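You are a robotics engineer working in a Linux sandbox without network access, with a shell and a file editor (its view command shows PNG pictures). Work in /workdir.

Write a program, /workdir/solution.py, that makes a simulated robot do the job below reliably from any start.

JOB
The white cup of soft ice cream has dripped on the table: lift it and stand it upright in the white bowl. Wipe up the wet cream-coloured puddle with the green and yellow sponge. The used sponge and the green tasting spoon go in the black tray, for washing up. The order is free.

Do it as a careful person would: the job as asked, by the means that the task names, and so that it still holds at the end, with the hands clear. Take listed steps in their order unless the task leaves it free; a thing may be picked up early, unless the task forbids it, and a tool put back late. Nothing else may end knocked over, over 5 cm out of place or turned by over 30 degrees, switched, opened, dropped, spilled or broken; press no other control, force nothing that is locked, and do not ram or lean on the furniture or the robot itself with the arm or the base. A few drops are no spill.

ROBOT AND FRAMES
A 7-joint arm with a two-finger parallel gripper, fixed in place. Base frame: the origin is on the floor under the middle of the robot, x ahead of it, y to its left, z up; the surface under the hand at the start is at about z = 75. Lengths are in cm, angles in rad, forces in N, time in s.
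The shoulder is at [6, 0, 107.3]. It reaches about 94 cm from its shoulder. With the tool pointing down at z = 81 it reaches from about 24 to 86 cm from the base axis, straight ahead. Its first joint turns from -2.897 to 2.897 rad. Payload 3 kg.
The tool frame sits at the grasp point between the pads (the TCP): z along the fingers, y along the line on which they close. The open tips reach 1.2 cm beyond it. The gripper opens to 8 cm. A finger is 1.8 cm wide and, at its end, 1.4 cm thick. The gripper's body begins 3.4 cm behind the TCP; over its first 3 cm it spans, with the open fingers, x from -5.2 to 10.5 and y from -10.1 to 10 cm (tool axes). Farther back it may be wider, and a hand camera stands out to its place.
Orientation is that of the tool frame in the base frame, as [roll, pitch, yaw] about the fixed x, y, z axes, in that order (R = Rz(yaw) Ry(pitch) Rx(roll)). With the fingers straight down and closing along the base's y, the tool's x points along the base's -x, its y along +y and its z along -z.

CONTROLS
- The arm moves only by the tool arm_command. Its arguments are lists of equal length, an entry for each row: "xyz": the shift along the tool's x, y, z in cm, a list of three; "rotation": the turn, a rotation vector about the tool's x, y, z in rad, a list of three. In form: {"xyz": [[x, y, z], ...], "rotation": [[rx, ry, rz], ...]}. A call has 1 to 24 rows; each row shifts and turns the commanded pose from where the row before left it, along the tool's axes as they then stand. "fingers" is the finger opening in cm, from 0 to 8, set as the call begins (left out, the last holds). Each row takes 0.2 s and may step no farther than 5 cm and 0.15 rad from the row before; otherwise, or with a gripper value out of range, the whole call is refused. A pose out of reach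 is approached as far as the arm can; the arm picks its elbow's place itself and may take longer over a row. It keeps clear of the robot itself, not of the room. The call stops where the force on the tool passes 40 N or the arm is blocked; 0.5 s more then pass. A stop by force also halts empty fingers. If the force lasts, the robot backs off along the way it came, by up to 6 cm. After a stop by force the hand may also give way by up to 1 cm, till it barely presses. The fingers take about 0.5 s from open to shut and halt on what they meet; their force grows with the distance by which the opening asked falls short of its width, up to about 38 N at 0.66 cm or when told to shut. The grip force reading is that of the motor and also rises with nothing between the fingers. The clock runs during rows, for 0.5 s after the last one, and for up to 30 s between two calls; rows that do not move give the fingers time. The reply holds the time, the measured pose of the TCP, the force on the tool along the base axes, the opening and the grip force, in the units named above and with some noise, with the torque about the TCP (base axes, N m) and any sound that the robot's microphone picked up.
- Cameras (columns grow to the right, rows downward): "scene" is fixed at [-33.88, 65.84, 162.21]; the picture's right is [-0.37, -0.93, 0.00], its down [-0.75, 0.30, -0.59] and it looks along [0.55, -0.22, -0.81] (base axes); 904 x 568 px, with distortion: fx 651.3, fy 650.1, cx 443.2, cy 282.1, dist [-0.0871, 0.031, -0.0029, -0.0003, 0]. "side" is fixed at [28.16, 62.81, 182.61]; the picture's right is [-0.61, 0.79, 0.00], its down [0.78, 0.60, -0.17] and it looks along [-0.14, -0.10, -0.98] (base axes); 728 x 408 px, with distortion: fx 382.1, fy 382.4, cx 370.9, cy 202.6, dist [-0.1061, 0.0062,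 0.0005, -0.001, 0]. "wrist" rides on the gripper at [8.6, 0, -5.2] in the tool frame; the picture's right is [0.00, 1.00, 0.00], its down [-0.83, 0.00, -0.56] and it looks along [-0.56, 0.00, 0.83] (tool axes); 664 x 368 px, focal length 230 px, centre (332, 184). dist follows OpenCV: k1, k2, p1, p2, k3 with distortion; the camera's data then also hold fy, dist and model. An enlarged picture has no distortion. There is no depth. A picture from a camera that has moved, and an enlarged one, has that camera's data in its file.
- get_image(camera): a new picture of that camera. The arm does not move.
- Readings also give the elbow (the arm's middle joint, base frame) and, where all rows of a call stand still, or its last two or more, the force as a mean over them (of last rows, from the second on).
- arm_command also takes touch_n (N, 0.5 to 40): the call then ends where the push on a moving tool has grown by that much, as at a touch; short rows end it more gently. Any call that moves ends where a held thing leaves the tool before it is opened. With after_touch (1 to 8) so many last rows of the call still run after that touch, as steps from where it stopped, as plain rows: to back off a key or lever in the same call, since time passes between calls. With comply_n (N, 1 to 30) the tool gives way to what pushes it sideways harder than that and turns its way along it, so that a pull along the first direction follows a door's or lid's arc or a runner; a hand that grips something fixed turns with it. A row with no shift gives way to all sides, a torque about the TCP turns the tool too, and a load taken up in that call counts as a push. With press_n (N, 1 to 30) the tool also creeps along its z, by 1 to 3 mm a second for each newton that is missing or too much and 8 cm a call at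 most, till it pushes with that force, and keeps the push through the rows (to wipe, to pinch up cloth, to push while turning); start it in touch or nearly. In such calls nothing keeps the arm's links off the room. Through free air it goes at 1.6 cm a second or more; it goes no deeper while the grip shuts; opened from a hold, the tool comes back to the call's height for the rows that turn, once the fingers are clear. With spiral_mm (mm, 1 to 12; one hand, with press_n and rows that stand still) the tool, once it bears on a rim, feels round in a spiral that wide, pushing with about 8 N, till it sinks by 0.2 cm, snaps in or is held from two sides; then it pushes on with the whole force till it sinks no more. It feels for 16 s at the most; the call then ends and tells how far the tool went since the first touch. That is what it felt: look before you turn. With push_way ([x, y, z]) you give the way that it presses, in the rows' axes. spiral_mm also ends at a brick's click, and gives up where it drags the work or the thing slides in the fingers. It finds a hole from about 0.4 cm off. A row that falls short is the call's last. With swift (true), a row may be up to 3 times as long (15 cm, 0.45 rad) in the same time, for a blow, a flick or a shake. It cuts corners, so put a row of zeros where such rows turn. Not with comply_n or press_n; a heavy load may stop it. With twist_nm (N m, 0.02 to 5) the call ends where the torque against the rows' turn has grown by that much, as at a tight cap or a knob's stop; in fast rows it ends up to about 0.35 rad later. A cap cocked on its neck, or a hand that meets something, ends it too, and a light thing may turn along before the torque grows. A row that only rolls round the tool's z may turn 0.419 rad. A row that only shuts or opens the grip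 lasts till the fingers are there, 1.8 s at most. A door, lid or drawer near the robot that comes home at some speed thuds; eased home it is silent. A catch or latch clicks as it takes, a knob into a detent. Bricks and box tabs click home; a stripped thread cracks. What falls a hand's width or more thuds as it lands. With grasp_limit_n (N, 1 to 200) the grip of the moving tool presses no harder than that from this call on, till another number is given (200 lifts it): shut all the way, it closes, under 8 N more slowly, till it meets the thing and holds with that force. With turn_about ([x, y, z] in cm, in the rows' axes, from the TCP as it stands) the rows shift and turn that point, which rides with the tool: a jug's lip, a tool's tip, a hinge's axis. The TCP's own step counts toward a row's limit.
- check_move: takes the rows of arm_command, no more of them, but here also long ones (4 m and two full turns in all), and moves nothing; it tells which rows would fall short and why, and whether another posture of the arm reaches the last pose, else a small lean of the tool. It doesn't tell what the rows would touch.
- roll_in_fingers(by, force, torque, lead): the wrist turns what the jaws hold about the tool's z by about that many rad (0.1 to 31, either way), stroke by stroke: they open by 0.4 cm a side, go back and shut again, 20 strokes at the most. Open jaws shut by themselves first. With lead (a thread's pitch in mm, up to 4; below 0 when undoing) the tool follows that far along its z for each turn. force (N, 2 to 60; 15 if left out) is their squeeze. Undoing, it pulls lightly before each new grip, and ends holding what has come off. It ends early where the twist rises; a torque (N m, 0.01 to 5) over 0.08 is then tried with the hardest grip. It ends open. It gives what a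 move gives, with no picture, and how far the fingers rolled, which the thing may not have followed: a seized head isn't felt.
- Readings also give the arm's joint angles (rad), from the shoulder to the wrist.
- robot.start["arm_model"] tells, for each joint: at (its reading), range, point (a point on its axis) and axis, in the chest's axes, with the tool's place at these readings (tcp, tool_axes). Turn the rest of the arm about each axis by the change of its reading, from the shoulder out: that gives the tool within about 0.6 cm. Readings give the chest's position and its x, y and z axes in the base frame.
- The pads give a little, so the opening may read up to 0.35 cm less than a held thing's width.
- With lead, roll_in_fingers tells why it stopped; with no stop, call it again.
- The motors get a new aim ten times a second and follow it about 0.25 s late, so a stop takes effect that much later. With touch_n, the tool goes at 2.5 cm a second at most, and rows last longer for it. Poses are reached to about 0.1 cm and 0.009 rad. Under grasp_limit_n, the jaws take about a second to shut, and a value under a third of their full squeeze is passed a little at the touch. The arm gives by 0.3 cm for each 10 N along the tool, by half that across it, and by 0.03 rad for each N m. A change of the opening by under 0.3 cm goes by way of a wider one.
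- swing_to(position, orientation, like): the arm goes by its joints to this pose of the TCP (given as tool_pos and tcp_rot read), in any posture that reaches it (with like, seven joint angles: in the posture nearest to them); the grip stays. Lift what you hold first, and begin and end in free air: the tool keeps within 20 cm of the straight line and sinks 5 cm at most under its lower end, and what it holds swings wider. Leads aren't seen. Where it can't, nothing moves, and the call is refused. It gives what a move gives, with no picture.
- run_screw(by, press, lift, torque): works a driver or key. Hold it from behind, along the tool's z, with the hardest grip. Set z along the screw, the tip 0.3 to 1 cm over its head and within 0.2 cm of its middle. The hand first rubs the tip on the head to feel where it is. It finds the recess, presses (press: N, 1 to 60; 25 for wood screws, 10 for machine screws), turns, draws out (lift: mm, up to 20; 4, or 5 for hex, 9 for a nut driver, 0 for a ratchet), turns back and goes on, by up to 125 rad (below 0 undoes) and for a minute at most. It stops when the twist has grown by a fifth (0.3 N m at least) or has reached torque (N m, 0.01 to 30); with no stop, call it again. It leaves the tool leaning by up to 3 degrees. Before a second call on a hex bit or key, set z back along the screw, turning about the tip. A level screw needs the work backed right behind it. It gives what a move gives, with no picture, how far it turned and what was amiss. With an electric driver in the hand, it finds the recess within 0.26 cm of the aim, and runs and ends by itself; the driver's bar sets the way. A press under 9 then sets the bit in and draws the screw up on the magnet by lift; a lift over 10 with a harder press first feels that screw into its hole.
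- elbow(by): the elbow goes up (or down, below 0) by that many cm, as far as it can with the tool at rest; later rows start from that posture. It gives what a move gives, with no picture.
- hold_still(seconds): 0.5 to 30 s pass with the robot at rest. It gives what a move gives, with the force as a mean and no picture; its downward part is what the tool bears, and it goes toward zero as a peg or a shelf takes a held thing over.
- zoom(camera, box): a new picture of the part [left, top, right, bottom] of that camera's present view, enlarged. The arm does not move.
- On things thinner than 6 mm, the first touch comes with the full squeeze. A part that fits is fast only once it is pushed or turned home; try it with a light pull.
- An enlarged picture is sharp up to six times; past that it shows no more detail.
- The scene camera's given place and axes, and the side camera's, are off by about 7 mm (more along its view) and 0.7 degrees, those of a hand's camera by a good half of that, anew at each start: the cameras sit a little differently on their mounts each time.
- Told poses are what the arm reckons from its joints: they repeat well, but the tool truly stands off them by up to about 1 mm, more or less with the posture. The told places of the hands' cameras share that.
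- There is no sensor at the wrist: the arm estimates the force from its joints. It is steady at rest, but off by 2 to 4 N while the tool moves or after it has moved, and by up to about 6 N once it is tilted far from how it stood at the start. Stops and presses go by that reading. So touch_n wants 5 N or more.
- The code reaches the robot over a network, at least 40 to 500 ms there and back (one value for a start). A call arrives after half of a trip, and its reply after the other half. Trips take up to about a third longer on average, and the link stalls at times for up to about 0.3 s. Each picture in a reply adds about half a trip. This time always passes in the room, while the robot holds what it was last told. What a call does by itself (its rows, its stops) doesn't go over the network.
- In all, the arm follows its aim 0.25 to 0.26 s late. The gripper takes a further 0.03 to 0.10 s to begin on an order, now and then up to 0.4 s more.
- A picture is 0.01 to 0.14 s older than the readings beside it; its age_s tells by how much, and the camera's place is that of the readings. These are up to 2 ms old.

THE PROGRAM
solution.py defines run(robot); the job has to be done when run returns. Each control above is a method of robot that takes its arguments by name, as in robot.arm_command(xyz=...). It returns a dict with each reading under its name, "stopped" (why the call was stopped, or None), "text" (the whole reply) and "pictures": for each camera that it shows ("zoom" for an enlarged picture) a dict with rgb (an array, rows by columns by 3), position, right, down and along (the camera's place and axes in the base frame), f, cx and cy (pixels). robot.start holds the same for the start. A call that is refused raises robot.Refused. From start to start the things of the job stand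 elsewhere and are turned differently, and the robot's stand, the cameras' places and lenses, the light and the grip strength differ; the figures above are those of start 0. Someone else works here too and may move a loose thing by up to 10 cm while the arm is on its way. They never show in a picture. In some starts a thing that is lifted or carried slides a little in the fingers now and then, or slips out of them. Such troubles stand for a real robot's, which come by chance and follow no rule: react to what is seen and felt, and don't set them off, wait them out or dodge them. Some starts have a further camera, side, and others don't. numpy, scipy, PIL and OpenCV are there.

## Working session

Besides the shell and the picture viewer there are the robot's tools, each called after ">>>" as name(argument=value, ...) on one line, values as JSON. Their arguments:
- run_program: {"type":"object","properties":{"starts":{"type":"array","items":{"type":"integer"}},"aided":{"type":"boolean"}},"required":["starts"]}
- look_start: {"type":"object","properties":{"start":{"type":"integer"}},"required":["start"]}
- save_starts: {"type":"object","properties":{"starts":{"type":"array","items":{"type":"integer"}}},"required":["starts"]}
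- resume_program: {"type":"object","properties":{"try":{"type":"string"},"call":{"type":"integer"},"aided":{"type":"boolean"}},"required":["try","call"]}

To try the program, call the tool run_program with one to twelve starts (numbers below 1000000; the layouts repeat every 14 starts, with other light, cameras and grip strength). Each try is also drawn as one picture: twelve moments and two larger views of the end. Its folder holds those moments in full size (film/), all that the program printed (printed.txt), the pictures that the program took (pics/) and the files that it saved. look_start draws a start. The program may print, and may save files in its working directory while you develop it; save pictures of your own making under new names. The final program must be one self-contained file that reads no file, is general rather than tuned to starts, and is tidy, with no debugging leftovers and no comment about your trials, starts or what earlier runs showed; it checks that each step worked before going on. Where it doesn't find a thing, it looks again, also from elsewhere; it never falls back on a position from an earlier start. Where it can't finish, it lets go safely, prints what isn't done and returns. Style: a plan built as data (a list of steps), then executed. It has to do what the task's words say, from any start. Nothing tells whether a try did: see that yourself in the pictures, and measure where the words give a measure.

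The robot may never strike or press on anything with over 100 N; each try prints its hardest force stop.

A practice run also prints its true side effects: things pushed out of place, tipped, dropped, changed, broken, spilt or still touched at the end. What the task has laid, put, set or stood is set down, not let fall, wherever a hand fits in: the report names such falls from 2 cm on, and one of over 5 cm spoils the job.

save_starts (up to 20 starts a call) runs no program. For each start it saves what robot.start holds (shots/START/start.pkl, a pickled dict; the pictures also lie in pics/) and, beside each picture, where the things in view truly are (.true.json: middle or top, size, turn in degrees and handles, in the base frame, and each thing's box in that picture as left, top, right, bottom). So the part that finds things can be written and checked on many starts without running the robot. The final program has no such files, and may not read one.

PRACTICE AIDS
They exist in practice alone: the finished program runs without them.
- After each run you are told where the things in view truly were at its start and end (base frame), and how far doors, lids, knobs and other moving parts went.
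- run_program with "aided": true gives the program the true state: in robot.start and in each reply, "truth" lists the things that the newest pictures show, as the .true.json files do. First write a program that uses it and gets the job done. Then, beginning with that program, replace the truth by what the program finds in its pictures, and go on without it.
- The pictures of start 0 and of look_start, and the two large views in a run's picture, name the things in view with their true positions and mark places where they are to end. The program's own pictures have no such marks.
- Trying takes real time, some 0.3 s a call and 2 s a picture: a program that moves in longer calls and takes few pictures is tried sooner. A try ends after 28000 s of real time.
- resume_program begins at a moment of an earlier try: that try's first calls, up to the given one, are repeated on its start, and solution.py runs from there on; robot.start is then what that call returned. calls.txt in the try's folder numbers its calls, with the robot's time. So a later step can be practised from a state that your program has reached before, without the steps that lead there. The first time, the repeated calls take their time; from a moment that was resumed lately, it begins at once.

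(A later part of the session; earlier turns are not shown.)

View /workdir/v/a.png

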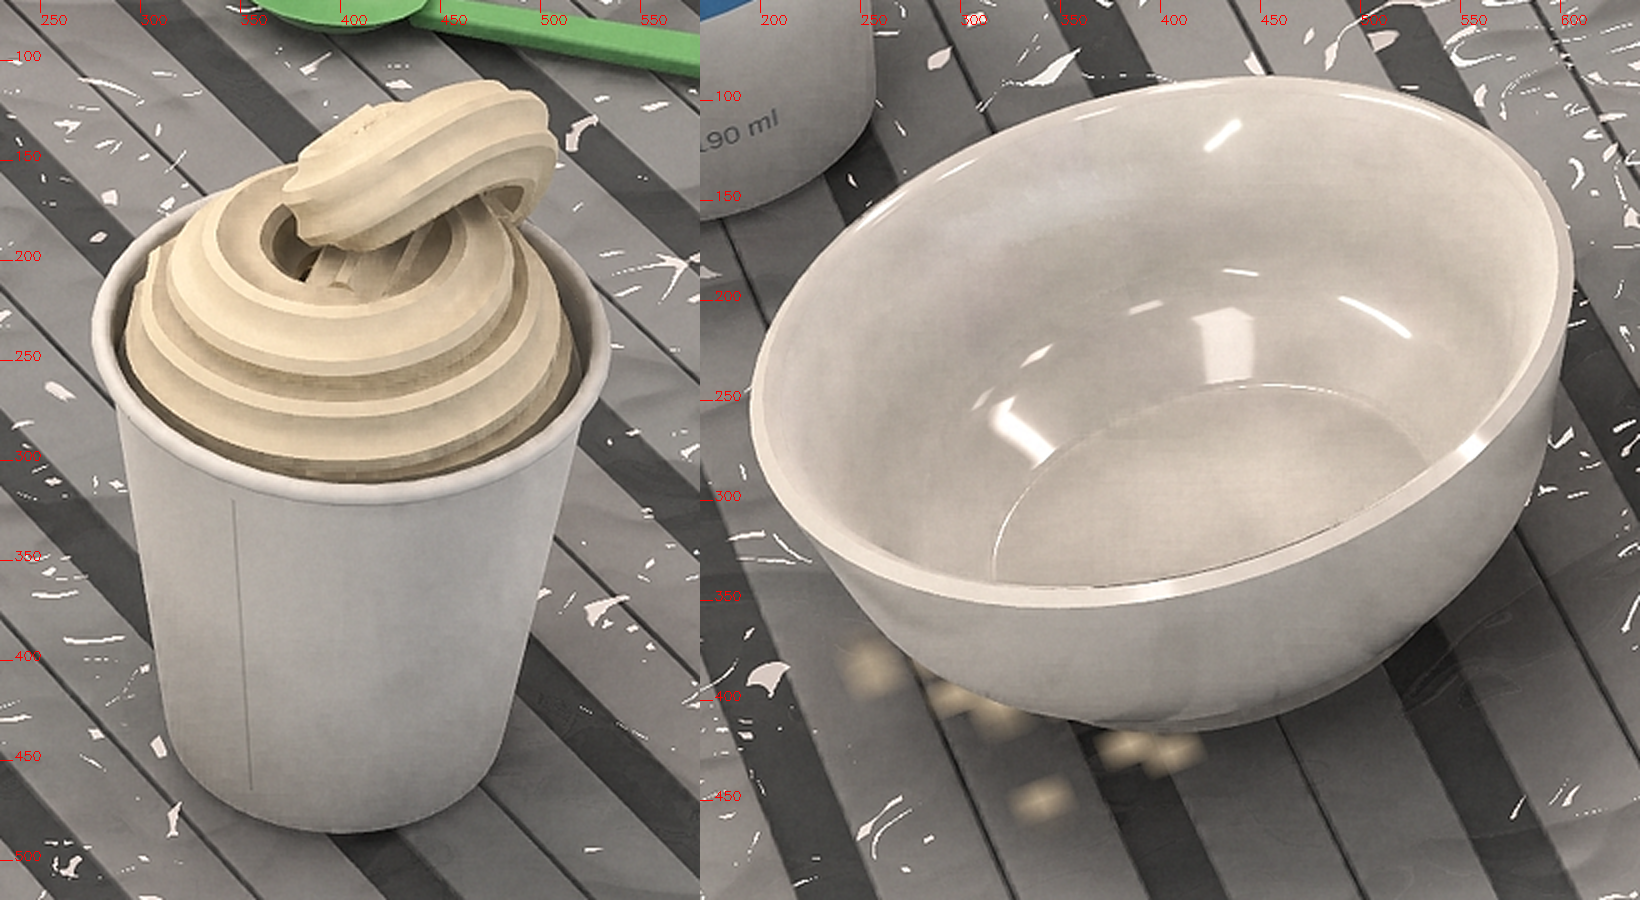

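```bash
cd /workdir; cat > base.py <<'E'
import numpy as np, pickle, json
from scipy.spatial.transform import Rotation as Rot
np.set_printoptions(precision=2,suppress=True,linewidth=150)
def proj(p,P):
    d=np.asarray(P,float)-p['position']
    x,y=d@p['right']/(d@p['along']),d@p['down']/(d@p['along'])
    if 'dist' in p:
        k=p['dist'];r2=x*x+y*y;s=1+k[0]*r2+k[1]*r2*r2
        x,y=x*s,y*s
    return p['cx']+p['f']*x,p['cy']+p.get('fy',p['f'])*y
def tool(az,tilt,flip=True):
    z=np.array([np.cos(az)*np.sin(tilt),np.sin(az)*np.sin(tilt),-np.cos(tilt)])
    y=np.array([-np.sin(az),np.cos(az),0])*(-1 if flip else 1)
    return np.column_stack([np.cross(y,z),y,z])
CUP,BOWL,SPOON,TRAY,SPONGE='small white ice cream cup','sundae bowl','tasting spoon','serving tray','sponge'
class B:
    def __init__(s,robot):
        s.r=robot;s.st=robot.start;s.T={}
        s.up(robot.start)
    def up(s,r):
        if 'tool_pos' in r:s.st=r
        for t in r.get('truth',[]):s.T[t['name']]=t
        return r
    @property
    def p(s):return np.array(s.st['tool_pos'])
    @property
    def R(s):return Rot.from_euler('xyz',s.st['tcp_rot']).as_matrix()
    def go(s,p,R=None,step=4,**k):
        p0,R0=s.p,s.R;p=np.array(p,float)
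        if R is None:R=R0
        rv=Rot.from_matrix(R0.T@R).as_rotvec()
        n=int(max(1,np.ceil(np.linalg.norm(p-p0)/step),np.ceil(np.linalg.norm(rv)/.14)))
        n=min(n,24)
        xyz=[];Rc=R0
        for i in range(n):
            xyz.append((Rc.T@(p-p0)/n).tolist());Rc=Rc@Rot.from_rotvec(rv/n).as_matrix()
        r=s.up(s.r.arm_command(xyz=xyz,rotation=[(rv/n).tolist()]*n,**k))
        if r['stopped']:print('STOP',r['stopped'])
        return r
    def grip(s,w,n=4,**k):
        return s.up(s.r.arm_command(xyz=[[0,0,0]]*n,rotation=[[0,0,0]]*n,fingers=w,**k))
    def pic(s,c):return s.up(s.r.get_image(camera=c))['pictures'][c]
    def zoomat(s,P,w=75):
        u,v=proj(s.r.start['pictures']['scene'],P)
        u=np.clip(u,w,903-w);v=np.clip(v,w*.63,567-w*.63)
        return s.up(s.r.zoom(camera='scene',box=[int(u-w),int(v-w*.63),int(u+w),int(v+w*.63)]))['pictures']['zoom']
    def say(s,n=None,*a):
        t=s.T.get(n,{})
        print(*a,s.p,'F',s.st['contact_force'],'o',s.st['opening'],s.st['finger_force'],t.get('centre'),t.get('tilt'))
E
cat > e.py <<'E'
def run(robot):
    b=B(robot);c=np.array(b.T[CUP]['centre']);az=np.arctan2(c[1],c[0]-6)
    R=tool(az,0,False)
    b.go([c[0],c[1],92],R);b.go([c[0],c[1],85],R);b.go([c[0],c[1],84],R)
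    for z in np.arange(83.2,80,-.3):
        b.go([c[0],c[1],z],R);b.up(robot.hold_still(seconds=.5));b.say(CUP,round(z,1))
        if b.st['contact_force'][2]>8:break
    b.zoomat(c+[0,0,3])
    b.go([c[0],c[1],92],R);b.zoomat(c+[0,0,3]);b.say(CUP)
    c=c+[0,8,0]
    b.go([c[0]+8,c[1]-3,92],R);b.go([c[0]+8,c[1]-3,78],R,fingers=0)
    b.go([c[0]+8,c[1]-3,75],R,touch_n=6);b.say();print(b.st['text'])
    b.zoomat(b.p+[0,0,3]);b.pic('wrist')
    b.go(b.p+[0,0,15])
E
cat base.py e.py > solution.py
```

```text
(no output)
```

>>> run_program(starts=[2], aided=true)

```text
start 2: the program ran to its end; ended at 23 s after 24 calls; force stops 1, the hardest at 40 N; side effects: sponge was laid on the spill, not wiped over it; picture: runs/003_start2/film.png
truly, at the start (base frame, cm): small white ice cream cup middle [30.3, 45.5, 80.4], turned 89.0 degrees; sundae bowl middle [45.2, 80.6, 77.3], turned 133.0 degrees; tasting spoon middle [42.4, 33.3, 75.2], turned 43.0 degrees; serving tray middle [13.2, 53.5, 75.8], turned -12.0 degrees; sponge middle [21.3, 75.1, 76.6]; reset key middle [59.2, -7.7, 114.8], slid to -0.0 (shut 0.0, open 0.2); firm key middle [61.5, -7.7, 114.8], slid to -0.0 (shut 0.0, open 0.2); upper right head knob middle [69.3, -3.9, 103.8], turned to 0.0 degrees (shut 0.0, open 180.0); vanilla lever middle [74.5, 1.5, 111.0], turned to -0.0 degrees (shut 0.0, open 40.0); lower right head knob middle [69.3, -3.9, 94.7], turned to 0.0 degrees (shut 0.0, open 180.0); twist lever middle [80.7, 1.5, 111.0], turned to -0.0 degrees (shut 0.0, open 40.0); chocolate lever middle [87.0, 1.5, 111.0], turned to -0.0 degrees (shut 0.0, open 40.0)
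truly, at the end (base frame, cm): small white ice cream cup middle [30.3, 45.5, 80.3], turned 89.0 degrees; sundae bowl middle [45.2, 80.6, 77.3], turned 133.0 degrees; tasting spoon middle [42.4, 33.3, 75.2], turned 43.0 degrees; serving tray middle [13.2, 53.5, 75.8], turned -12.0 degrees; sponge middle [21.3, 75.1, 76.6]; tasting spoon middle [65.3, 72.9, 75.2], turned -179.0 degrees; tasting spoon middle [66.1, 76.5, 75.2], turned 177.0 degrees; blue striped paper cup middle [59.0, 84.5, 78.6], turned -30.0 degrees
truly, parts that move: reset key slides from 0 (shut) to 2 (open) mm: -0 at the start, -0 to -0 on the way, -0 at the end; firm key slides from 0 (shut) to 2 (open) mm: -0 at the start, -0 to -0 on the way, -0 at the end; upper right head knob turns from 0 (shut) to 180 (open) degrees: 0 at the start, 0 to 0 on the way, 0 at the end; vanilla lever turns from 0 (shut) to 40 (open) degrees: -0 at the start, -0 to -0 on the way, -0 at the end; lower right head knob turns from 0 (shut) to 180 (open) degrees: 0 at the start, 0 to 0 on the way, 0 at the end; twist lever turns from 0 (shut) to 40 (open) degrees: -0 at the start, -0 to -0 on the way, -0 at the end; chocolate lever turns from 0 (shut) to 40 (open) degrees: -0 at the start, -0 to -0 on the way, -0 at the end
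83.2 [30.28 45.43 83.17] F [-1.8, 0.8, -2.3] o 8.01 0.1 [30.3, 45.5, 80.4] 0
82.9 [30.31 45.5  82.91] F [-1.4, 0.5, -1.8] o 8.01 0.1 [30.3, 45.5, 80.4] 0
82.6 [30.34 45.51 82.59] F [-0.9, 0.6, -1.5] o 8.01 0.0 [30.3, 45.5, 80.4] 0
82.3 [30.33 45.52 82.38] F [-1.2, 0.4, 2.4] o 8.01 0.1 [30.3, 45.5, 80.4] 0
82.0 [30.21 45.51 82.14] F [-0.9, 0.5, 5.4] o 8.01 0.0 [30.3, 45.5, 80.3] 0
81.7 [30.33 45.48 81.91] F [-2.2, -1.5, 9.9] o 8.01 0.1 [30.3, 45.5, 80.2] 0
[30.35 45.47 91.56] F [-0.7, -0.3, -1.8] o 8.01 0.0 [30.3, 45.5, 80.3] 0
STOP stopped in row 1: the force on the tool passed its limit at 40 N (the readings are from after the stop); the commanded pose is now the measured one
[38.31 50.47 76.29] F [0.9, -0.8, -1.7] o 0.0 0.1 None None
time_s: 21.3
tool_pos: [38.31, 50.47, 76.29]
tcp_rot: [3.138, 0.005, -2.063]
contact_force: [0.9, -0.8, -1.7]
ft_torque: [0.03, 0.07, 0.03]
opening: 0.0
finger_force: 0.1
joint angles: [0.799, 0.675, 0.188, 1.991, -0.244, 0.492, 0.086]
elbow: [23.11, 19.81, 126.9]
joints allow a turn about the tool's z of: [2.793, -4.189]
chest position: [-0.01, 0.0, 107.28]
chest axes: [[1.0, 0.0, 0.0], [0.0, 1.0, 0.0], [0.0, 0.0, 1.0]]
stops so far: 1, the hardest at 40 N
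stopped in row 1: the force on the tool passed its limit at 40 N (the readings are from after the stop); the commanded pose is now the measured one
```

```bash
cd /workdir
cat > e.py <<'E'
def run(robot):
    b=B(robot);out={'start':robot.start,'views':[]}
    def snap(tag,*cams):
        for c in cams:
            p=b.pic(c);out['views'].append(dict(tag=tag,cam=c,pic=p,tool_pos=b.st['tool_pos'],tcp_rot=b.st['tcp_rot'],q=b.st['joint angles']))
    S=np.array([24,50,108.]);az=np.arctan2(50,18)
    b.go(S);snap('s0','wrist')
    b.go(S+[0,-4,-8],tool(az+.5,0,False));snap('s1','wrist')
    b.go(S+[-6,6,-3],tool(az+2.0,0,False));snap('s2','wrist')
    b.go([27,60,112],tool(az,np.radians(34)));snap('s3','wrist','scene')
    b.go([27,60,95],tool(az,np.radians(34)));snap('s4','wrist')
    for n,h in ((BOWL,94),(CUP,97),(SPOON,96),(SPONGE,94),(TRAY,100)):
        c=np.array(b.T[n]['centre']);a=np.arctan2(c[1],c[0]-6)
        b.go([c[0]-4*np.cos(a),c[1]-4*np.sin(a),h],tool(a,np.radians(30)));snap(n,'wrist')
        if n==CUP:
            u,v=proj(out['views'][-1]['pic'],c+[0,0,2])
            z=robot.zoom(camera='wrist',box=[int(u-90),int(v-70),int(u+90),int(v+70)])['pictures']['zoom']
            out['views'].append(dict(tag=n,cam='wristzoom',pic=z,tool_pos=b.st['tool_pos'],tcp_rot=b.st['tcp_rot']))
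    out['views'].append(dict(tag=CUP,cam='scenezoom',pic=b.zoomat(np.array(b.T[CUP]['centre']))))
    out['truth']=b.T
    pickle.dump(out,open('out.pkl','wb'))
E
cat base.py e.py > solution.py
```

```text
(no output)
```

>>> run_program(starts=[2,3,4,7,11,13,14,15], aided=true)

```text
start 2: the program ran to its end; ended at 26 s after 23 calls; force stops 0; side effects: sponge was laid on the spill, not wiped over it; picture: runs/004_start2/film.png
truly, at the start (base frame, cm): small white ice cream cup middle [30.3, 45.5, 80.4], turned 89.0 degrees; sundae bowl middle [45.2, 80.6, 77.3], turned 133.0 degrees; tasting spoon middle [42.4, 33.3, 75.2], turned 43.0 degrees; serving tray middle [13.2, 53.5, 75.8], turned -12.0 degrees; sponge middle [21.3, 75.1, 76.6]; reset key middle [59.2, -7.7, 114.8], slid to -0.0 (shut 0.0, open 0.2); firm key middle [61.5, -7.7, 114.8], slid to -0.0 (shut 0.0, open 0.2); upper right head knob middle [69.3, -3.9, 103.8], turned to 0.0 degrees (shut 0.0, open 180.0); vanilla lever middle [74.5, 1.5, 111.0], turned to -0.0 degrees (shut 0.0, open 40.0); lower right head knob middle [69.3, -3.9, 94.7], turned to 0.0 degrees (shut 0.0, open 180.0); twist lever middle [80.7, 1.5, 111.0], turned to -0.0 degrees (shut 0.0, open 40.0); chocolate lever middle [87.0, 1.5, 111.0], turned to -0.0 degrees (shut 0.0, open 40.0)
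truly, at the end (base frame, cm): small white ice cream cup middle [30.3, 45.5, 80.4], turned 89.0 degrees; sundae bowl middle [45.2, 80.6, 77.3], turned 133.0 degrees; tasting spoon middle [42.4, 33.3, 75.2], turned 43.0 degrees; serving tray middle [13.2, 53.5, 75.8], turned -12.0 degrees; sponge middle [21.3, 75.1, 76.6]; grey data lead middle [-14.5, 47.1, 75.2]; data lead plug middle [-11.4, 77.2, 75.3], turned 105.0 degrees
truly, parts that move: reset key slides from 0 (shut) to 2 (open) mm: -0 at the start, -0 to -0 on the way, -0 at the end; firm key slides from 0 (shut) to 2 (open) mm: -0 at the start, -0 to -0 on the way, -0 at the end; upper right head knob turns from 0 (shut) to 180 (open) degrees: 0 at the start, 0 to 0 on the way, 0 at the end; vanilla lever turns from 0 (shut) to 40 (open) degrees: -0 at the start, -0 to -0 on the way, -0 at the end; lower right head knob turns from 0 (shut) to 180 (open) degrees: 0 at the start, 0 to 0 on the way, 0 at the end; twist lever turns from 0 (shut) to 40 (open) degrees: -0 at the start, -0 to -0 on the way, -0 at the end; chocolate lever turns from 0 (shut) to 40 (open) degrees: -0 at the start, -0 to -0 on the way, -0 at the end

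start 3: the program ran to its end; ended at 35 s after 23 calls; force stops 0; side effects: sponge was laid on the spill, not wiped over it; picture: runs/004_start3/film.png
truly, at the start (base frame, cm): small white ice cream cup middle [48.1, 44.9, 80.4], turned 6.0 degrees; sundae bowl middle [48.1, 60.6, 77.3], turned 170.0 degrees; tasting spoon middle [26.2, 37.7, 75.2], turned -52.0 degrees; serving tray middle [6.8, 41.4, 75.8], turned 170.0 degrees; sponge middle [16.7, 80.2, 76.6]; upper right head knob middle [64.3, -3.9, 103.8], turned to 0.0 degrees (shut 0.0, open 180.0); vanilla lever middle [69.5, 1.5, 111.0], turned to -0.0 degrees (shut 0.0, open 40.0); lower right head knob middle [64.3, -3.9, 94.7], turned to 0.0 degrees (shut 0.0, open 180.0); twist lever middle [75.7, 1.5, 111.0], turned to -0.0 degrees (shut 0.0, open 40.0); chocolate lever middle [82.0, 1.5, 111.0], turned to -0.0 degrees (shut 0.0, open 40.0)
truly, at the end (base frame, cm): small white ice cream cup middle [48.1, 44.9, 80.4], turned 6.0 degrees; sundae bowl middle [48.1, 60.6, 77.3], turned 170.0 degrees; tasting spoon middle [26.2, 37.7, 75.2], turned -52.0 degrees; serving tray middle [6.8, 41.4, 75.8], turned 170.0 degrees; sponge middle [16.7, 80.2, 76.6]; grey data lead middle [-19.5, 47.1, 75.2]
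truly, parts that move: upper right head knob turns from 0 (shut) to 180 (open) degrees: 0 at the start, 0 to 0 on the way, 0 at the end; vanilla lever turns from 0 (shut) to 40 (open) degrees: -0 at the start, -0 to -0 on the way, -0 at the end; lower right head knob turns from 0 (shut) to 180 (open) degrees: 0 at the start, 0 to 0 on the way, 0 at the end; twist lever turns from 0 (shut) to 40 (open) degrees: -0 at the start, -0 to -0 on the way, -0 at the end; chocolate lever turns from 0 (shut) to 40 (open) degrees: -0 at the start, -0 to -0 on the way, -0 at the end

start 4: the program ran to its end; ended at 32 s after 23 calls; force stops 0; side effects: sponge was laid on the spill, not wiped over it; picture: runs/004_start4/film.png
truly, at the start (base frame, cm): small white ice cream cup middle [33.7, 49.0, 80.4], turned 79.0 degrees; sundae bowl middle [32.3, 81.7, 77.3], turned -28.0 degrees; tasting spoon middle [43.7, 51.7, 75.2], turned -54.0 degrees; serving tray middle [8.6, 53.2, 75.8], turned -91.0 degrees; sponge middle [10.5, 76.4, 76.6]; grey data lead middle [-19.5, 47.1, 75.2]
truly, at the end (base frame, cm): small white ice cream cup middle [33.7, 49.0, 80.4], turned 79.0 degrees; sundae bowl middle [32.3, 81.7, 77.3], turned -28.0 degrees; tasting spoon middle [43.7, 51.7, 75.2], turned -54.0 degrees; serving tray middle [8.6, 53.2, 75.8], turned -91.0 degrees; sponge middle [10.5, 76.4, 76.6]; grey data lead middle [-19.5, 47.1, 75.2]; data lead plug middle [-16.4, 77.2, 75.3], turned 105.0 degrees

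start 7: the program ran to its end; ended at 35 s after 23 calls; force stops 0; side effects: sponge was laid on the spill, not wiped over it; picture: runs/004_start7/film.png
truly, at the start (base frame, cm): small white ice cream cup middle [47.5, 58.1, 80.4], turned -91.0 degrees; sundae bowl middle [30.8, 76.9, 77.3], turned 8.0 degrees; tasting spoon middle [46.1, 46.0, 75.2], turned -123.0 degrees; serving tray middle [10.4, 39.5, 75.8], turned 179.0 degrees; sponge middle [6.2, 75.5, 76.6]; grey data lead middle [-19.5, 47.1, 75.2]
truly, at the end (base frame, cm): small white ice cream cup middle [47.5, 58.1, 80.4], turned -91.0 degrees; sundae bowl middle [30.8, 76.9, 77.3], turned 8.0 degrees; tasting spoon middle [46.1, 46.0, 75.2], turned -123.0 degrees; serving tray middle [10.4, 39.5, 75.8], turned 179.0 degrees; sponge middle [6.2, 75.5, 76.6]; grey data lead middle [-19.5, 47.1, 75.2]

start 11: the program ran to its end; ended at 29 s after 23 calls; force stops 0; side effects: sponge was laid on the spill, not wiped over it; picture: runs/004_start11/film.png
truly, at the start (base frame, cm): small white ice cream cup middle [31.3, 47.4, 80.4], turned 84.0 degrees; sundae bowl middle [33.9, 80.0, 77.3], turned -27.0 degrees; tasting spoon middle [43.7, 52.3, 75.2], turned -80.0 degrees; serving tray middle [7.4, 54.9, 75.8], turned 171.0 degrees; sponge middle [5.4, 77.5, 76.6]
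truly, at the end (base frame, cm): small white ice cream cup middle [31.3, 47.4, 80.4], turned 84.0 degrees; sundae bowl middle [33.9, 80.0, 77.3], turned -27.0 degrees; tasting spoon middle [43.7, 52.3, 75.2], turned -80.0 degrees; serving tray middle [7.4, 54.9, 75.8], turned 171.0 degrees; sponge middle [5.4, 77.5, 76.6]; grey data lead middle [-24.5, 47.1, 75.2]

start 13: the program ran to its end; ended at 36 s after 23 calls; force stops 0; side effects: sponge was laid on the spill, not wiped over it; picture: runs/004_start13/film.png
truly, at the start (base frame, cm): small white ice cream cup middle [20.8, 56.5, 80.4], turned -32.0 degrees; sundae bowl middle [50.9, 72.2, 77.3], turned 172.0 degrees; tasting spoon middle [44.7, 36.7, 75.2], turned -67.0 degrees; serving tray middle [13.2, 42.1, 75.8], turned -90.0 degrees; sponge middle [13.8, 68.6, 76.6]; grey data lead middle [-14.5, 47.1, 75.2]
truly, at the end (base frame, cm): small white ice cream cup middle [20.8, 56.5, 80.4], turned -32.0 degrees; sundae bowl middle [50.9, 72.2, 77.3], turned 172.0 degrees; tasting spoon middle [44.7, 36.7, 75.2], turned -67.0 degrees; serving tray middle [13.2, 42.1, 75.8], turned -90.0 degrees; sponge middle [13.8, 68.6, 76.6]; grey data lead middle [-14.5, 47.1, 75.2]

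start 14: the program ran to its end; ended at 28 s after 23 calls; force stops 0; side effects: sponge was laid on the spill, not wiped over it; picture: runs/004_start14/film.png
truly, at the start (base frame, cm): small white ice cream cup middle [28.4, 47.3, 80.4], turned -133.0 degrees; sundae bowl middle [31.1, 80.0, 77.3], turned -39.0 degrees; tasting spoon middle [46.1, 52.3, 75.2], turned 113.0 degrees; serving tray middle [9.7, 33.8, 75.8], turned -177.0 degrees; sponge middle [4.5, 75.6, 76.6]
truly, at the end (base frame, cm): small white ice cream cup middle [28.4, 47.3, 80.4], turned -133.0 degrees; sundae bowl middle [31.1, 80.0, 77.3], turned -39.0 degrees; tasting spoon middle [46.1, 52.3, 75.2], turned 113.0 degrees; serving tray middle [9.7, 33.8, 75.8], turned -177.0 degrees; sponge middle [4.5, 75.6, 76.6]; grey data lead middle [-19.5, 47.1, 75.2]

start 15: the program ran to its end; ended at 30 s after 23 calls; force stops 0; side effects: sponge was laid on the spill, not wiped over it; picture: runs/004_start15/film.png
truly, at the start (base frame, cm): small white ice cream cup middle [39.5, 49.6, 80.4], turned 73.0 degrees; sundae bowl middle [37.8, 83.0, 77.3], turned 26.0 degrees; tasting spoon middle [47.0, 50.2, 75.2], turned -95.0 degrees; serving tray middle [18.7, 48.8, 75.8], turned -88.0 degrees; sponge middle [4.4, 74.7, 76.6]
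truly, at the end (base frame, cm): small white ice cream cup middle [39.5, 49.6, 80.4], turned 73.0 degrees; sundae bowl middle [37.8, 83.0, 77.3], turned 26.0 degrees; tasting spoon middle [47.0, 50.2, 75.2], turned -95.0 degrees; serving tray middle [18.7, 48.8, 75.8], turned -88.0 degrees; sponge middle [4.4, 74.7, 76.6]; grey data lead middle [-19.5, 47.1, 75.2]
```

```bash
cd /workdir; python3 - <<'E'
import pickle,numpy as np,cv2
rows=[]
for s in [2,3,4,7,11,13,14,15]:
    o=pickle.load(open(f'runs/004_start{s}/out.pkl','rb'))
    V=o['views']
    rows.append(np.hstack([cv2.resize(V[i]['pic']['rgb'][...,::-1],(440,244),interpolation=cv2.INTER_AREA) for i in (3,5,6,8)]))
    if s in(2,13):
        for v in V:
            if 'q' in v and v['cam']=='wrist':print(v['tag'],v['q'])
cv2.imwrite('v/a.png',np.vstack(rows))
E
```

```text
s0 [0.675, -0.061, 0.543, 2.108, 0.033, 1.087, 1.206]
s1 [0.726, -0.08, 0.468, 2.349, 0.049, 0.862, -0.569]
s2 [0.806, 0.115, 0.569, 2.002, -0.07, 1.049, -1.82]
s3 [0.712, -0.003, 0.522, 2.169, -0.017, 0.374, -3.114]
s4 [1.007, 0.305, 0.157, 2.25, -0.517, 0.003, -2.709]
sundae bowl [0.909, 0.958, 0.312, 1.15, -0.391, 0.557, -2.957]
small white ice cream cup [0.881, -0.148, 0.278, 2.766, 0.332, -0.012, -3.384]
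tasting spoon [0.646, -0.183, 0.157, 2.84, 0.262, -0.037, -3.339]
sponge [0.675, 0.689, 0.735, 1.805, -1.002, 0.41, -2.478]
serving tray [-0.684, 0.318, 1.995, 2.604, -0.963, 0.241, -2.431]
s0 [1.028, -0.054, 0.197, 2.11, 0.012, 1.086, 1.22]
s1 [1.033, -0.072, 0.162, 2.346, 0.012, 0.869, -0.536]
s2 [1.089, 0.098, 0.276, 2.007, -0.024, 1.04, -1.857]
s3 [0.995, -0.003, 0.236, 2.169, -0.014, 0.379, -3.122]
s4 [1.129, 0.297, 0.054, 2.265, -0.37, -0.019, -2.813]
sundae bowl [0.906, 0.763, 0.129, 1.471, -0.168, 0.396, -3.046]
small white ice cream cup [0.932, 0.037, 0.365, 2.552, -0.108, 0.033, -3.056]
tasting spoon [0.702, -0.084, 0.059, 2.728, 0.0, -0.024, -3.135]
sponge [0.953, 0.393, 0.442, 2.142, -0.707, 0.154, -2.602]
serving tray [1.265, -0.553, 0.264, 3.005, 0.483, 0.171, -3.475]
```

View /workdir/v/a.png

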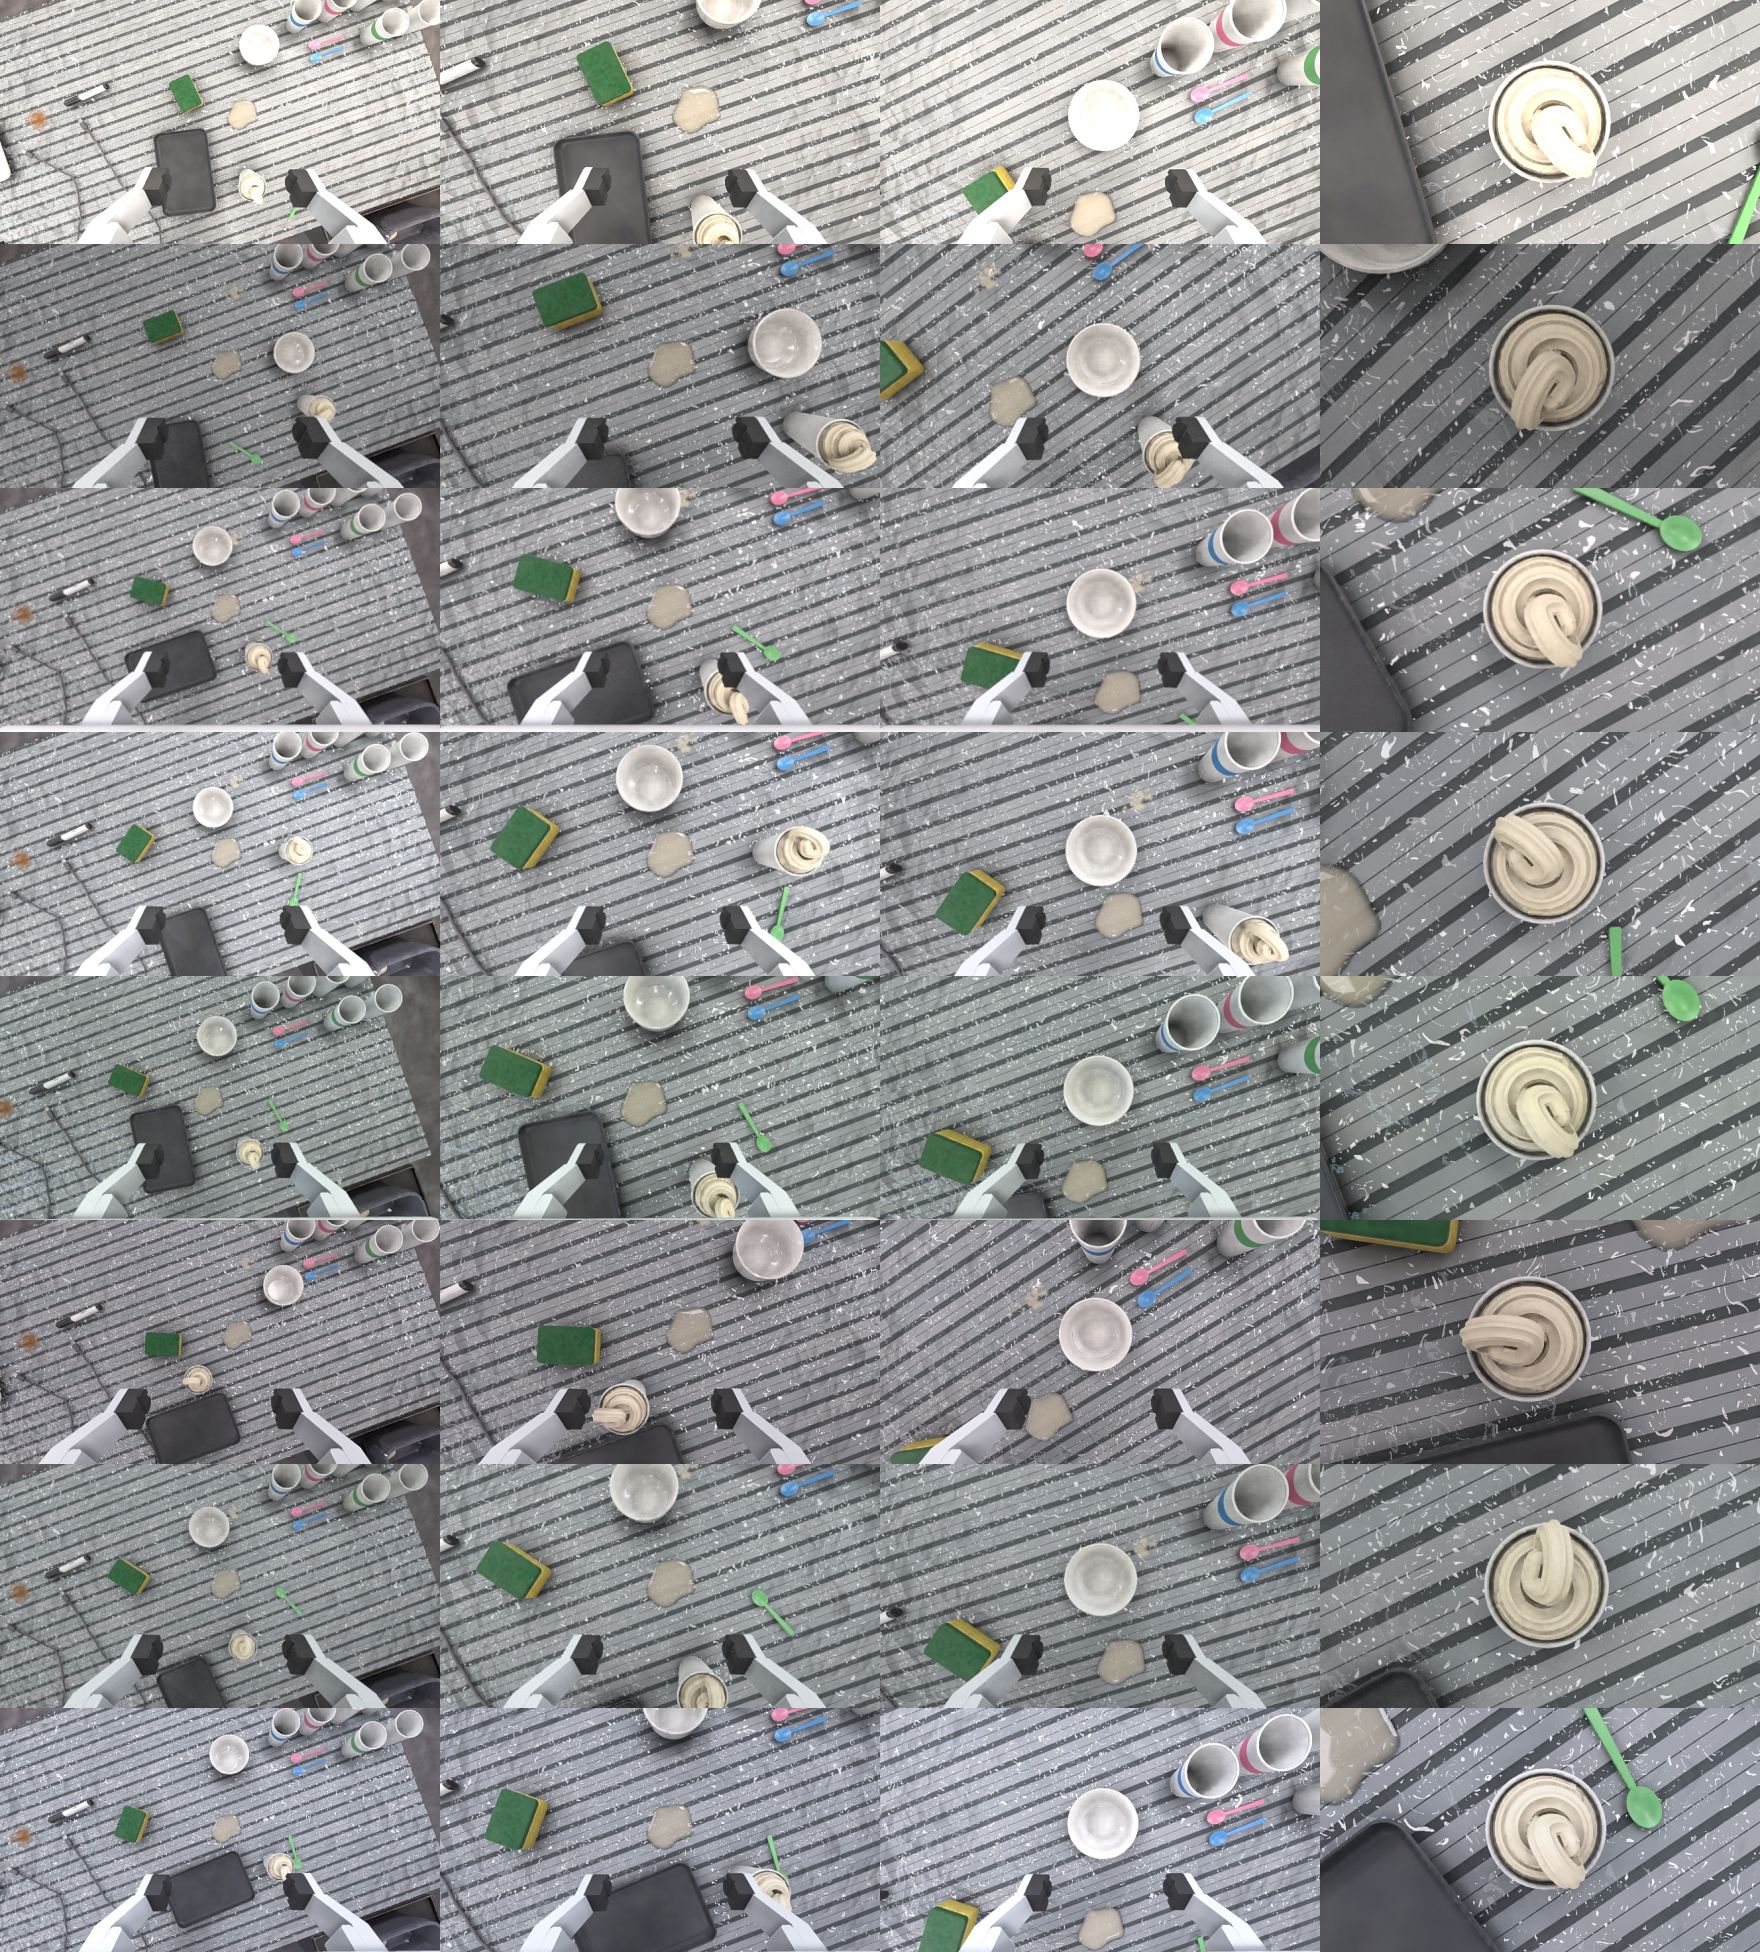

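```bash
cd /workdir
mkdir -p parts; cat > parts/10_view.py <<'E'
class View:
    """A picture with its camera; `fix` is the camera's measured offset on its mount (turn, shift)."""

    def __init__(self, picture, fix=np.zeros(6), hidden=()):
        self.picture, self.hidden = picture, hidden
        self.rgb = picture["rgb"]
        told = np.column_stack([picture["right"], picture["down"], picture["along"]])
        self.axes = Rotation.from_matrix(told).as_matrix() @ turn(fix[:3])
        self.place = picture["position"] + told @ fix[3:]
        self.focal = np.array([picture["f"], picture.get("fy", picture["f"])])
        self.centre = np.array([picture["cx"], picture["cy"]])
        self.dist = np.asarray(picture.get("dist", np.zeros(5)), float)

    def pixels(self, points):
        """Where points of the base frame show; far outside the picture if they don't."""
        local = (points - self.place) @ self.axes
        depth = np.maximum(local[..., 2], 1e-3)
        x, y = local[..., 0] / depth, local[..., 1] / depth
        r2 = x * x + y * y
        if self.dist.any():
            k1, k2, p1, p2, k3 = self.dist
            radial = np.where(r2 < 2.0, 1 + r2 * (k1 + r2 * (k2 + r2 * k3)), 10.0)
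            x, y = (x * radial + 2 * p1 * x * y + p2 * (r2 + 2 * x * x),
                    y * radial + 2 * p2 * x * y + p1 * (r2 + 2 * y * y))
        return np.clip(np.stack([x, y], -1) * self.focal + self.centre - PIXEL_MIDDLE, -1e4, 1e4)

    def on_level(self, pixels, z):
        """The points at height z that these pixels show."""
        flat = (np.asarray(pixels, float).reshape(-1, 1, 2) + PIXEL_MIDDLE - self.centre) / self.focal
        if self.dist.any():
            flat = cv2.undistortPoints(flat, np.eye(3), self.dist)
        rays = np.insert(flat[:, 0], 2, 1.0, axis=1) @ self.axes.T
        return self.place + rays * ((z - self.place[2]) / rays[:, 2:])

    @cached_property
    def clear(self):
        """Mask of the pixels that the hand's own parts don't cover."""
        mask = np.ones(self.rgb.shape[:2], np.uint8)
        for corners in self.hidden:
            cv2.fillConvexPoly(mask, cv2.convexHull(self.pixels(corners).astype(np.int32)), 0)
        return mask

    def sample(self, image, points):
        """The image's values at a 2-d array of points, and whether each point is in sight."""
        at = self.pixels(points).astype(np.float32)
        seen = cv2.remap(self.clear, at, None, cv2.INTER_NEAREST) > 0
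        return cv2.remap(image, at, None, cv2.INTER_LINEAR, borderMode=cv2.BORDER_REPLICATE), seen


class Grid:
    """A square of the table's plan, as an image with x along the columns and y along the rows."""

    def __init__(self, middle, reach, step):
        self.step = step
        self.corner = np.asarray(middle[:2], float) - reach
        ticks = np.arange(int(2 * reach / step) + 1) * step
        self.xy = np.stack(np.meshgrid(ticks, ticks), -1) + self.corner

    def at(self, z):
        return np.insert(self.xy, 2, z, axis=2)

    def place(self, cells):
        return self.corner + np.asarray(cells, float) * self.step


def fleck_plan(view, grid, table):
    """The table's small marks seen from above, and the cells where a whole patch is in sight."""
    grey, seen = view.sample(cv2.cvtColor(view.rgb, cv2.COLOR_RGB2GRAY), grid.at(table))
    marks = cv2.subtract(grey, cv2.medianBlur(grey, 7)).astype(np.float32)
    return cv2.GaussianBlur(marks, (0, 0), 0.9), cv2.erode(seen.astype(np.uint8), np.ones((33, 33), np.uint8))


def match_plans(first, second, search):
    """Pairs of cells that show the same patch of table in two fleck plans."""
    half, pairs = 14, []
    edge = half + search + 1
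    both = first[1] & second[1]
    both[:edge], both[-edge:], both[:, :edge], both[:, -edge:] = 0, 0, 0, 0
    corners = cv2.goodFeaturesToTrack(first[0], 120, 0.01, 14, mask=both, blockSize=9)
    for x, y in [] if corners is None else corners[:, 0].astype(int):
        patch = first[0][y - half:y + half + 1, x - half:x + half + 1]
        far = half + search
        score = cv2.matchTemplate(second[0][y - far:y + far + 1, x - far:x + far + 1], patch, cv2.TM_CCOEFF_NORMED)
        _, best, _, (u, v) = cv2.minMaxLoc(score)
        if best > 0.55 and 0 < u < 2 * search and 0 < v < 2 * search:
            du, dv = (0.5 * (a - b) / (a + b - 2 * best - 1e-9)
                      for a, b in (score[v, [u - 1, u + 1]], score[[v - 1, v + 1], u]))
            pairs.append([[x, y], [x + u + du - search, y + v + dv - search]])
    return np.array(pairs, float).reshape(-1, 2, 2)


def calibrate(shots, middle, table):
    """Fit the cameras' offsets and the table's height so that all pictures agree on the table's marks.

    shots holds (camera, picture, hidden parts). Returns the offsets by camera, the table's height
    and, by camera, the number of matches that agree.
    """
    cameras = sorted({shot[0] for shot in shots})
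    grid = Grid(middle, 45, 0.16)
    spread = np.r_[np.tile([0.012] * 3 + [0.7] * 3, len(cameras)), 1.0]

    def views(x):
        return [View(picture, x[6 * cameras.index(camera):][:6], hidden) for camera, picture, hidden in shots]

    def gaps(x, links):
        now, z = views(x), table + x[-1]
        return [now[i].on_level(a, z)[:, :2] - now[j].on_level(b, z)[:, :2] for i, j, a, b in links]

    def misfit(x, links):
        return np.concatenate([gap.ravel() / 0.08 for gap in gaps(x, links)] + [x / spread])

    x, links = np.zeros(len(spread)), []
    for search in (22, 5):
        now, z = views(x), table + x[-1]
        plans = [fleck_plan(view, grid, z) for view in now]
        links = []
        for i, j in combinations(range(len(shots)), 2):
            pairs = match_plans(plans[i], plans[j], search) if "wrist" in (shots[i][0], shots[j][0]) else ()
            if len(pairs) >= 8:
                points = np.insert(grid.place(pairs), 2, z, axis=2)
                links.append((i, j, now[i].pixels(points[:, 0]), now[j].pixels(points[:, 1])))
        for loss in ("soft_l1", "cauchy"):
            x = least_squares(misfit, x, loss=loss, x_scale=spread, max_nfev=30, args=(links,)).x
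    agree = dict.fromkeys(cameras, 0)
    for (i, j, _, _), gap in zip(links, gaps(x, links)):
        camera = shots[j][0] if shots[i][0] == "wrist" else shots[i][0]
        agree[camera] += int(np.sum(np.hypot(*gap.T) < 0.2))
    return {camera: x[6 * k:6 * k + 6] for k, camera in enumerate(cameras)}, table + x[-1], agree


E
cat > parts/00_head.py <<'E'
from functools import cached_property
from itertools import combinations, product

import cv2
import numpy as np
from scipy.optimize import least_squares
from scipy.spatial.transform import Rotation

PIXEL_MIDDLE = 0.5


def turn(vector):
    return Rotation.from_rotvec(vector).as_matrix()


E
cat > t_cal.py <<'E'
import pickle,time,sys
exec(open('parts/00_head.py').read()+open('parts/10_view.py').read())
np.set_printoptions(precision=3,suppress=True,linewidth=170)
def fingers(p,rot,o=8):
    R=Rotation.from_euler('xyz',rot).as_matrix()
    return [np.array(p)+np.array([[x,s*(o/2+y),z] for x in(-1.5,1.5) for y,z in((-.5,1.6),(1.9,1.6),(-.5,-3.6),(3.4,-3.6))])@R.T for s in(-1,1)]
for s in [2,3,4,7,11,13,14,15]:
    o=pickle.load(open(f'runs/004_start{s}/out.pkl','rb'));V=o['views'];st=o['start']
    R=Rotation.from_euler('xyz',V[0]['tcp_rot']).as_matrix();p=V[0]['pic']
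    print(s,'told',(p['position']-V[0]['tool_pos'])@R,p['along']@R,p['f'])
    for name,idx in (('all',[0,1,2,3,5,6,7,9,10,11]),('s',[0,1,2,3,5]),('few',[0,2,3])):
        shots=[('wrist',V[i]['pic'],fingers(V[i]['tool_pos'],V[i]['tcp_rot'])) for i in idx]+[('scene',st['pictures']['scene'],())]
        t=time.time();fx,z,ag=calibrate(shots,[25,60],75.)
        print('  ',name,np.r_[np.degrees(fx['wrist'][:3]),fx['wrist'][3:]],round(z,3),np.r_[np.degrees(fx['scene'][:3]),fx['scene'][3:]].round(2),ag,round(time.time()-t,1))
        if name=='all':o['fix']=fx;o['table']=z;pickle.dump(o,open(f'runs/004_start{s}/out.pkl','wb'))
E
python3 t_cal.py
```

```text
2 told [ 8.73  0.04 -5.29] [-0.562  0.002  0.827] 230.4
   all [-0.269 -0.17  -0.797 -0.616 -0.175 -0.179] 74.724 [-0.16  0.65 -0.29  0.11 -0.15 -2.03] {'scene': 6, 'wrist': 143} 4.1
   s [-0.35  -0.208 -0.524 -0.537 -0.048 -0.377] 74.965 [0. 0. 0. 0. 0. 0.] {'scene': 0, 'wrist': 81} 1.4
   few [-0.074 -0.098 -0.761 -0.766  0.064 -0.137] 75.041 [0. 0. 0. 0. 0. 0.] {'scene': 0, 'wrist': 28} 0.7
3 told [ 8.63  -0.139 -5.32 ] [-0.561  0.001  0.828] 230.4
   all [ 0.039  0.292  0.051 -0.45   0.112  0.031] 75.027 [0. 0. 0. 0. 0. 0.] {'scene': 0, 'wrist': 54} 3.3
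   s [ 0.038  0.311  0.09  -0.483  0.125  0.04 ] 75.087 [0. 0. 0. 0. 0. 0.] {'scene': 0, 'wrist': 53} 1.5
   few [-0.118  0.312  0.13  -0.397 -0.033 -0.029] 75.275 [0. 0. 0. 0. 0. 0.] {'scene': 0, 'wrist': 17} 1.0
4 told [ 8.465  0.07  -4.975] [-0.564  0.001  0.826] 230.4
   all [ 0.152  0.321 -0.251 -0.319  0.027 -1.328] 74.579 [-0.23 -0.19  1.32  0.22 -0.12  0.03] {'scene': 22, 'wrist': 89} 3.9
   s [ 0.125  0.394 -0.063 -0.285  0.148 -1.533] 74.59 [-0.12 -0.12  1.36  0.1   0.11 -0.01] {'scene': 14, 'wrist': 72} 1.5
   few [ 0.316  0.314 -0.29  -0.357  0.182 -1.328] 74.681 [-0.18 -0.13  1.2   0.13 -0.08  0.08] {'scene': 12, 'wrist': 26} 0.9
7 told [ 8.711  0.007 -5.275] [-0.567 -0.     0.824] 230.4
   all [ 0.182  0.051 -0.086  0.003 -0.327 -0.785] 74.99 [-0.09  0.2   0.44 -0.35 -0.37  0.51] {'scene': 19, 'wrist': 62} 3.2
   s [ 0.196  0.053 -0.089 -0.177 -0.431 -0.405] 74.599 [ 0.09  0.11  0.55  0.04  0.33 -0.15] {'scene': 13, 'wrist': 52} 1.4
   few [ 0.385 -0.017 -0.204 -0.119 -0.235 -0.565] 75.081 [0.05 0.12 0.36 0.01 0.16 0.23] {'scene': 14, 'wrist': 16} 0.6
11 told [ 8.51  -0.101 -5.017] [-0.56   0.001  0.829] 230.4
   all [-0.412  0.     0.375  0.191 -0.24  -1.23 ] 74.652 [-0.23 -0.46  0.53  0.11  0.44 -1.23] {'scene': 36, 'wrist': 54} 3.8
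   s [-0.404  0.117  0.355  0.142 -0.231 -1.292] 74.431 [-0.22 -0.52  0.69  0.13  0.44 -1.23] {'scene': 20, 'wrist': 50} 1.6
   few [-0.053 -0.045  0.052  0.011 -0.057 -0.974] 74.773 [-0.46 -0.2   0.08 -0.12  0.16  0.26] {'scene': 9, 'wrist': 9} 1.0
13 told [ 8.74   0.107 -5.31 ] [-0.563  0.002  0.826] 230.4
   all [0.145 0.252 0.034 0.55  0.106 0.211] 74.671 [0. 0. 0. 0. 0. 0.] {'scene': 0, 'wrist': 131} 3.2
   s [-0.094  0.172  0.025 -0.001  0.001  0.065] 82.187 [0. 0. 0. 0. 0. 0.] {'scene': 0, 'wrist': 5} 1.4
   few [-0.032  2.276  0.118 -0.484 -0.235 -0.173] 82.552 [0. 0. 0. 0. 0. 0.] {'scene': 0, 'wrist': 4} 0.8
14 told [ 8.509 -0.067 -5.334] [-0.562  0.002  0.827] 230.4
   all [ 0.147 -0.155  0.234 -0.139  0.013  0.087] 74.936 [ 0.42  0.02 -0.11 -0.12  0.17  0.76] {'scene': 25, 'wrist': 62} 3.7
   s [ 0.077 -0.222  0.386 -0.021  0.081 -0.079] 75.048 [0. 0. 0. 0. 0. 0.] {'scene': 0, 'wrist': 50} 1.6
   few [ 0.085 -0.123  0.058 -0.025 -0.147 -0.059] 74.994 [0. 0. 0. 0. 0. 0.] {'scene': 0, 'wrist': 10} 0.9
15 told [ 8.691  0.105 -5.303] [-0.564  0.001  0.826] 230.4
   all [ 0.065  0.227  0.286 -0.604  0.02  -0.463] 74.376 [0. 0. 0. 0. 0. 0.] {'scene': 0, 'wrist': 169} 3.2
   s [ 0.06   0.288  0.266 -0.444  0.133 -0.889] 74.806 [0. 0. 0. 0. 0. 0.] {'scene': 0, 'wrist': 66} 1.2
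   few [ 0.144  0.143  0.203 -0.662  0.021 -0.283] 74.827 [0. 0. 0. 0. 0. 0.] {'scene': 0, 'wrist': 9} 0.7
```

```bash
cd /workdir; cat > t2.py <<'E'
exec(open('t_cal.py').read().split('for s in [2')[0])
o=pickle.load(open(f'runs/004_start3/out.pkl','rb'));V=o['views'];st=o['start']
g=Grid([25,62],17,.12);top=[];bot=[]
for i in [0,1,2,3,5,4]:
    v=View(V[i]['pic'],o['fix'][V[i]['cam']])
    im,seen=v.sample(v.rgb,g.at(75.));top.append(im[...,::-1])
    f=fleck_plan(v,g,75.)[0];bot.append(np.dstack([np.clip(f*8,0,255).astype(np.uint8)]*3))
cv2.imwrite('v/a.png',np.vstack([np.hstack(top),np.hstack(bot)]))
E
python3 t2.py
```

```text
(no output)
```

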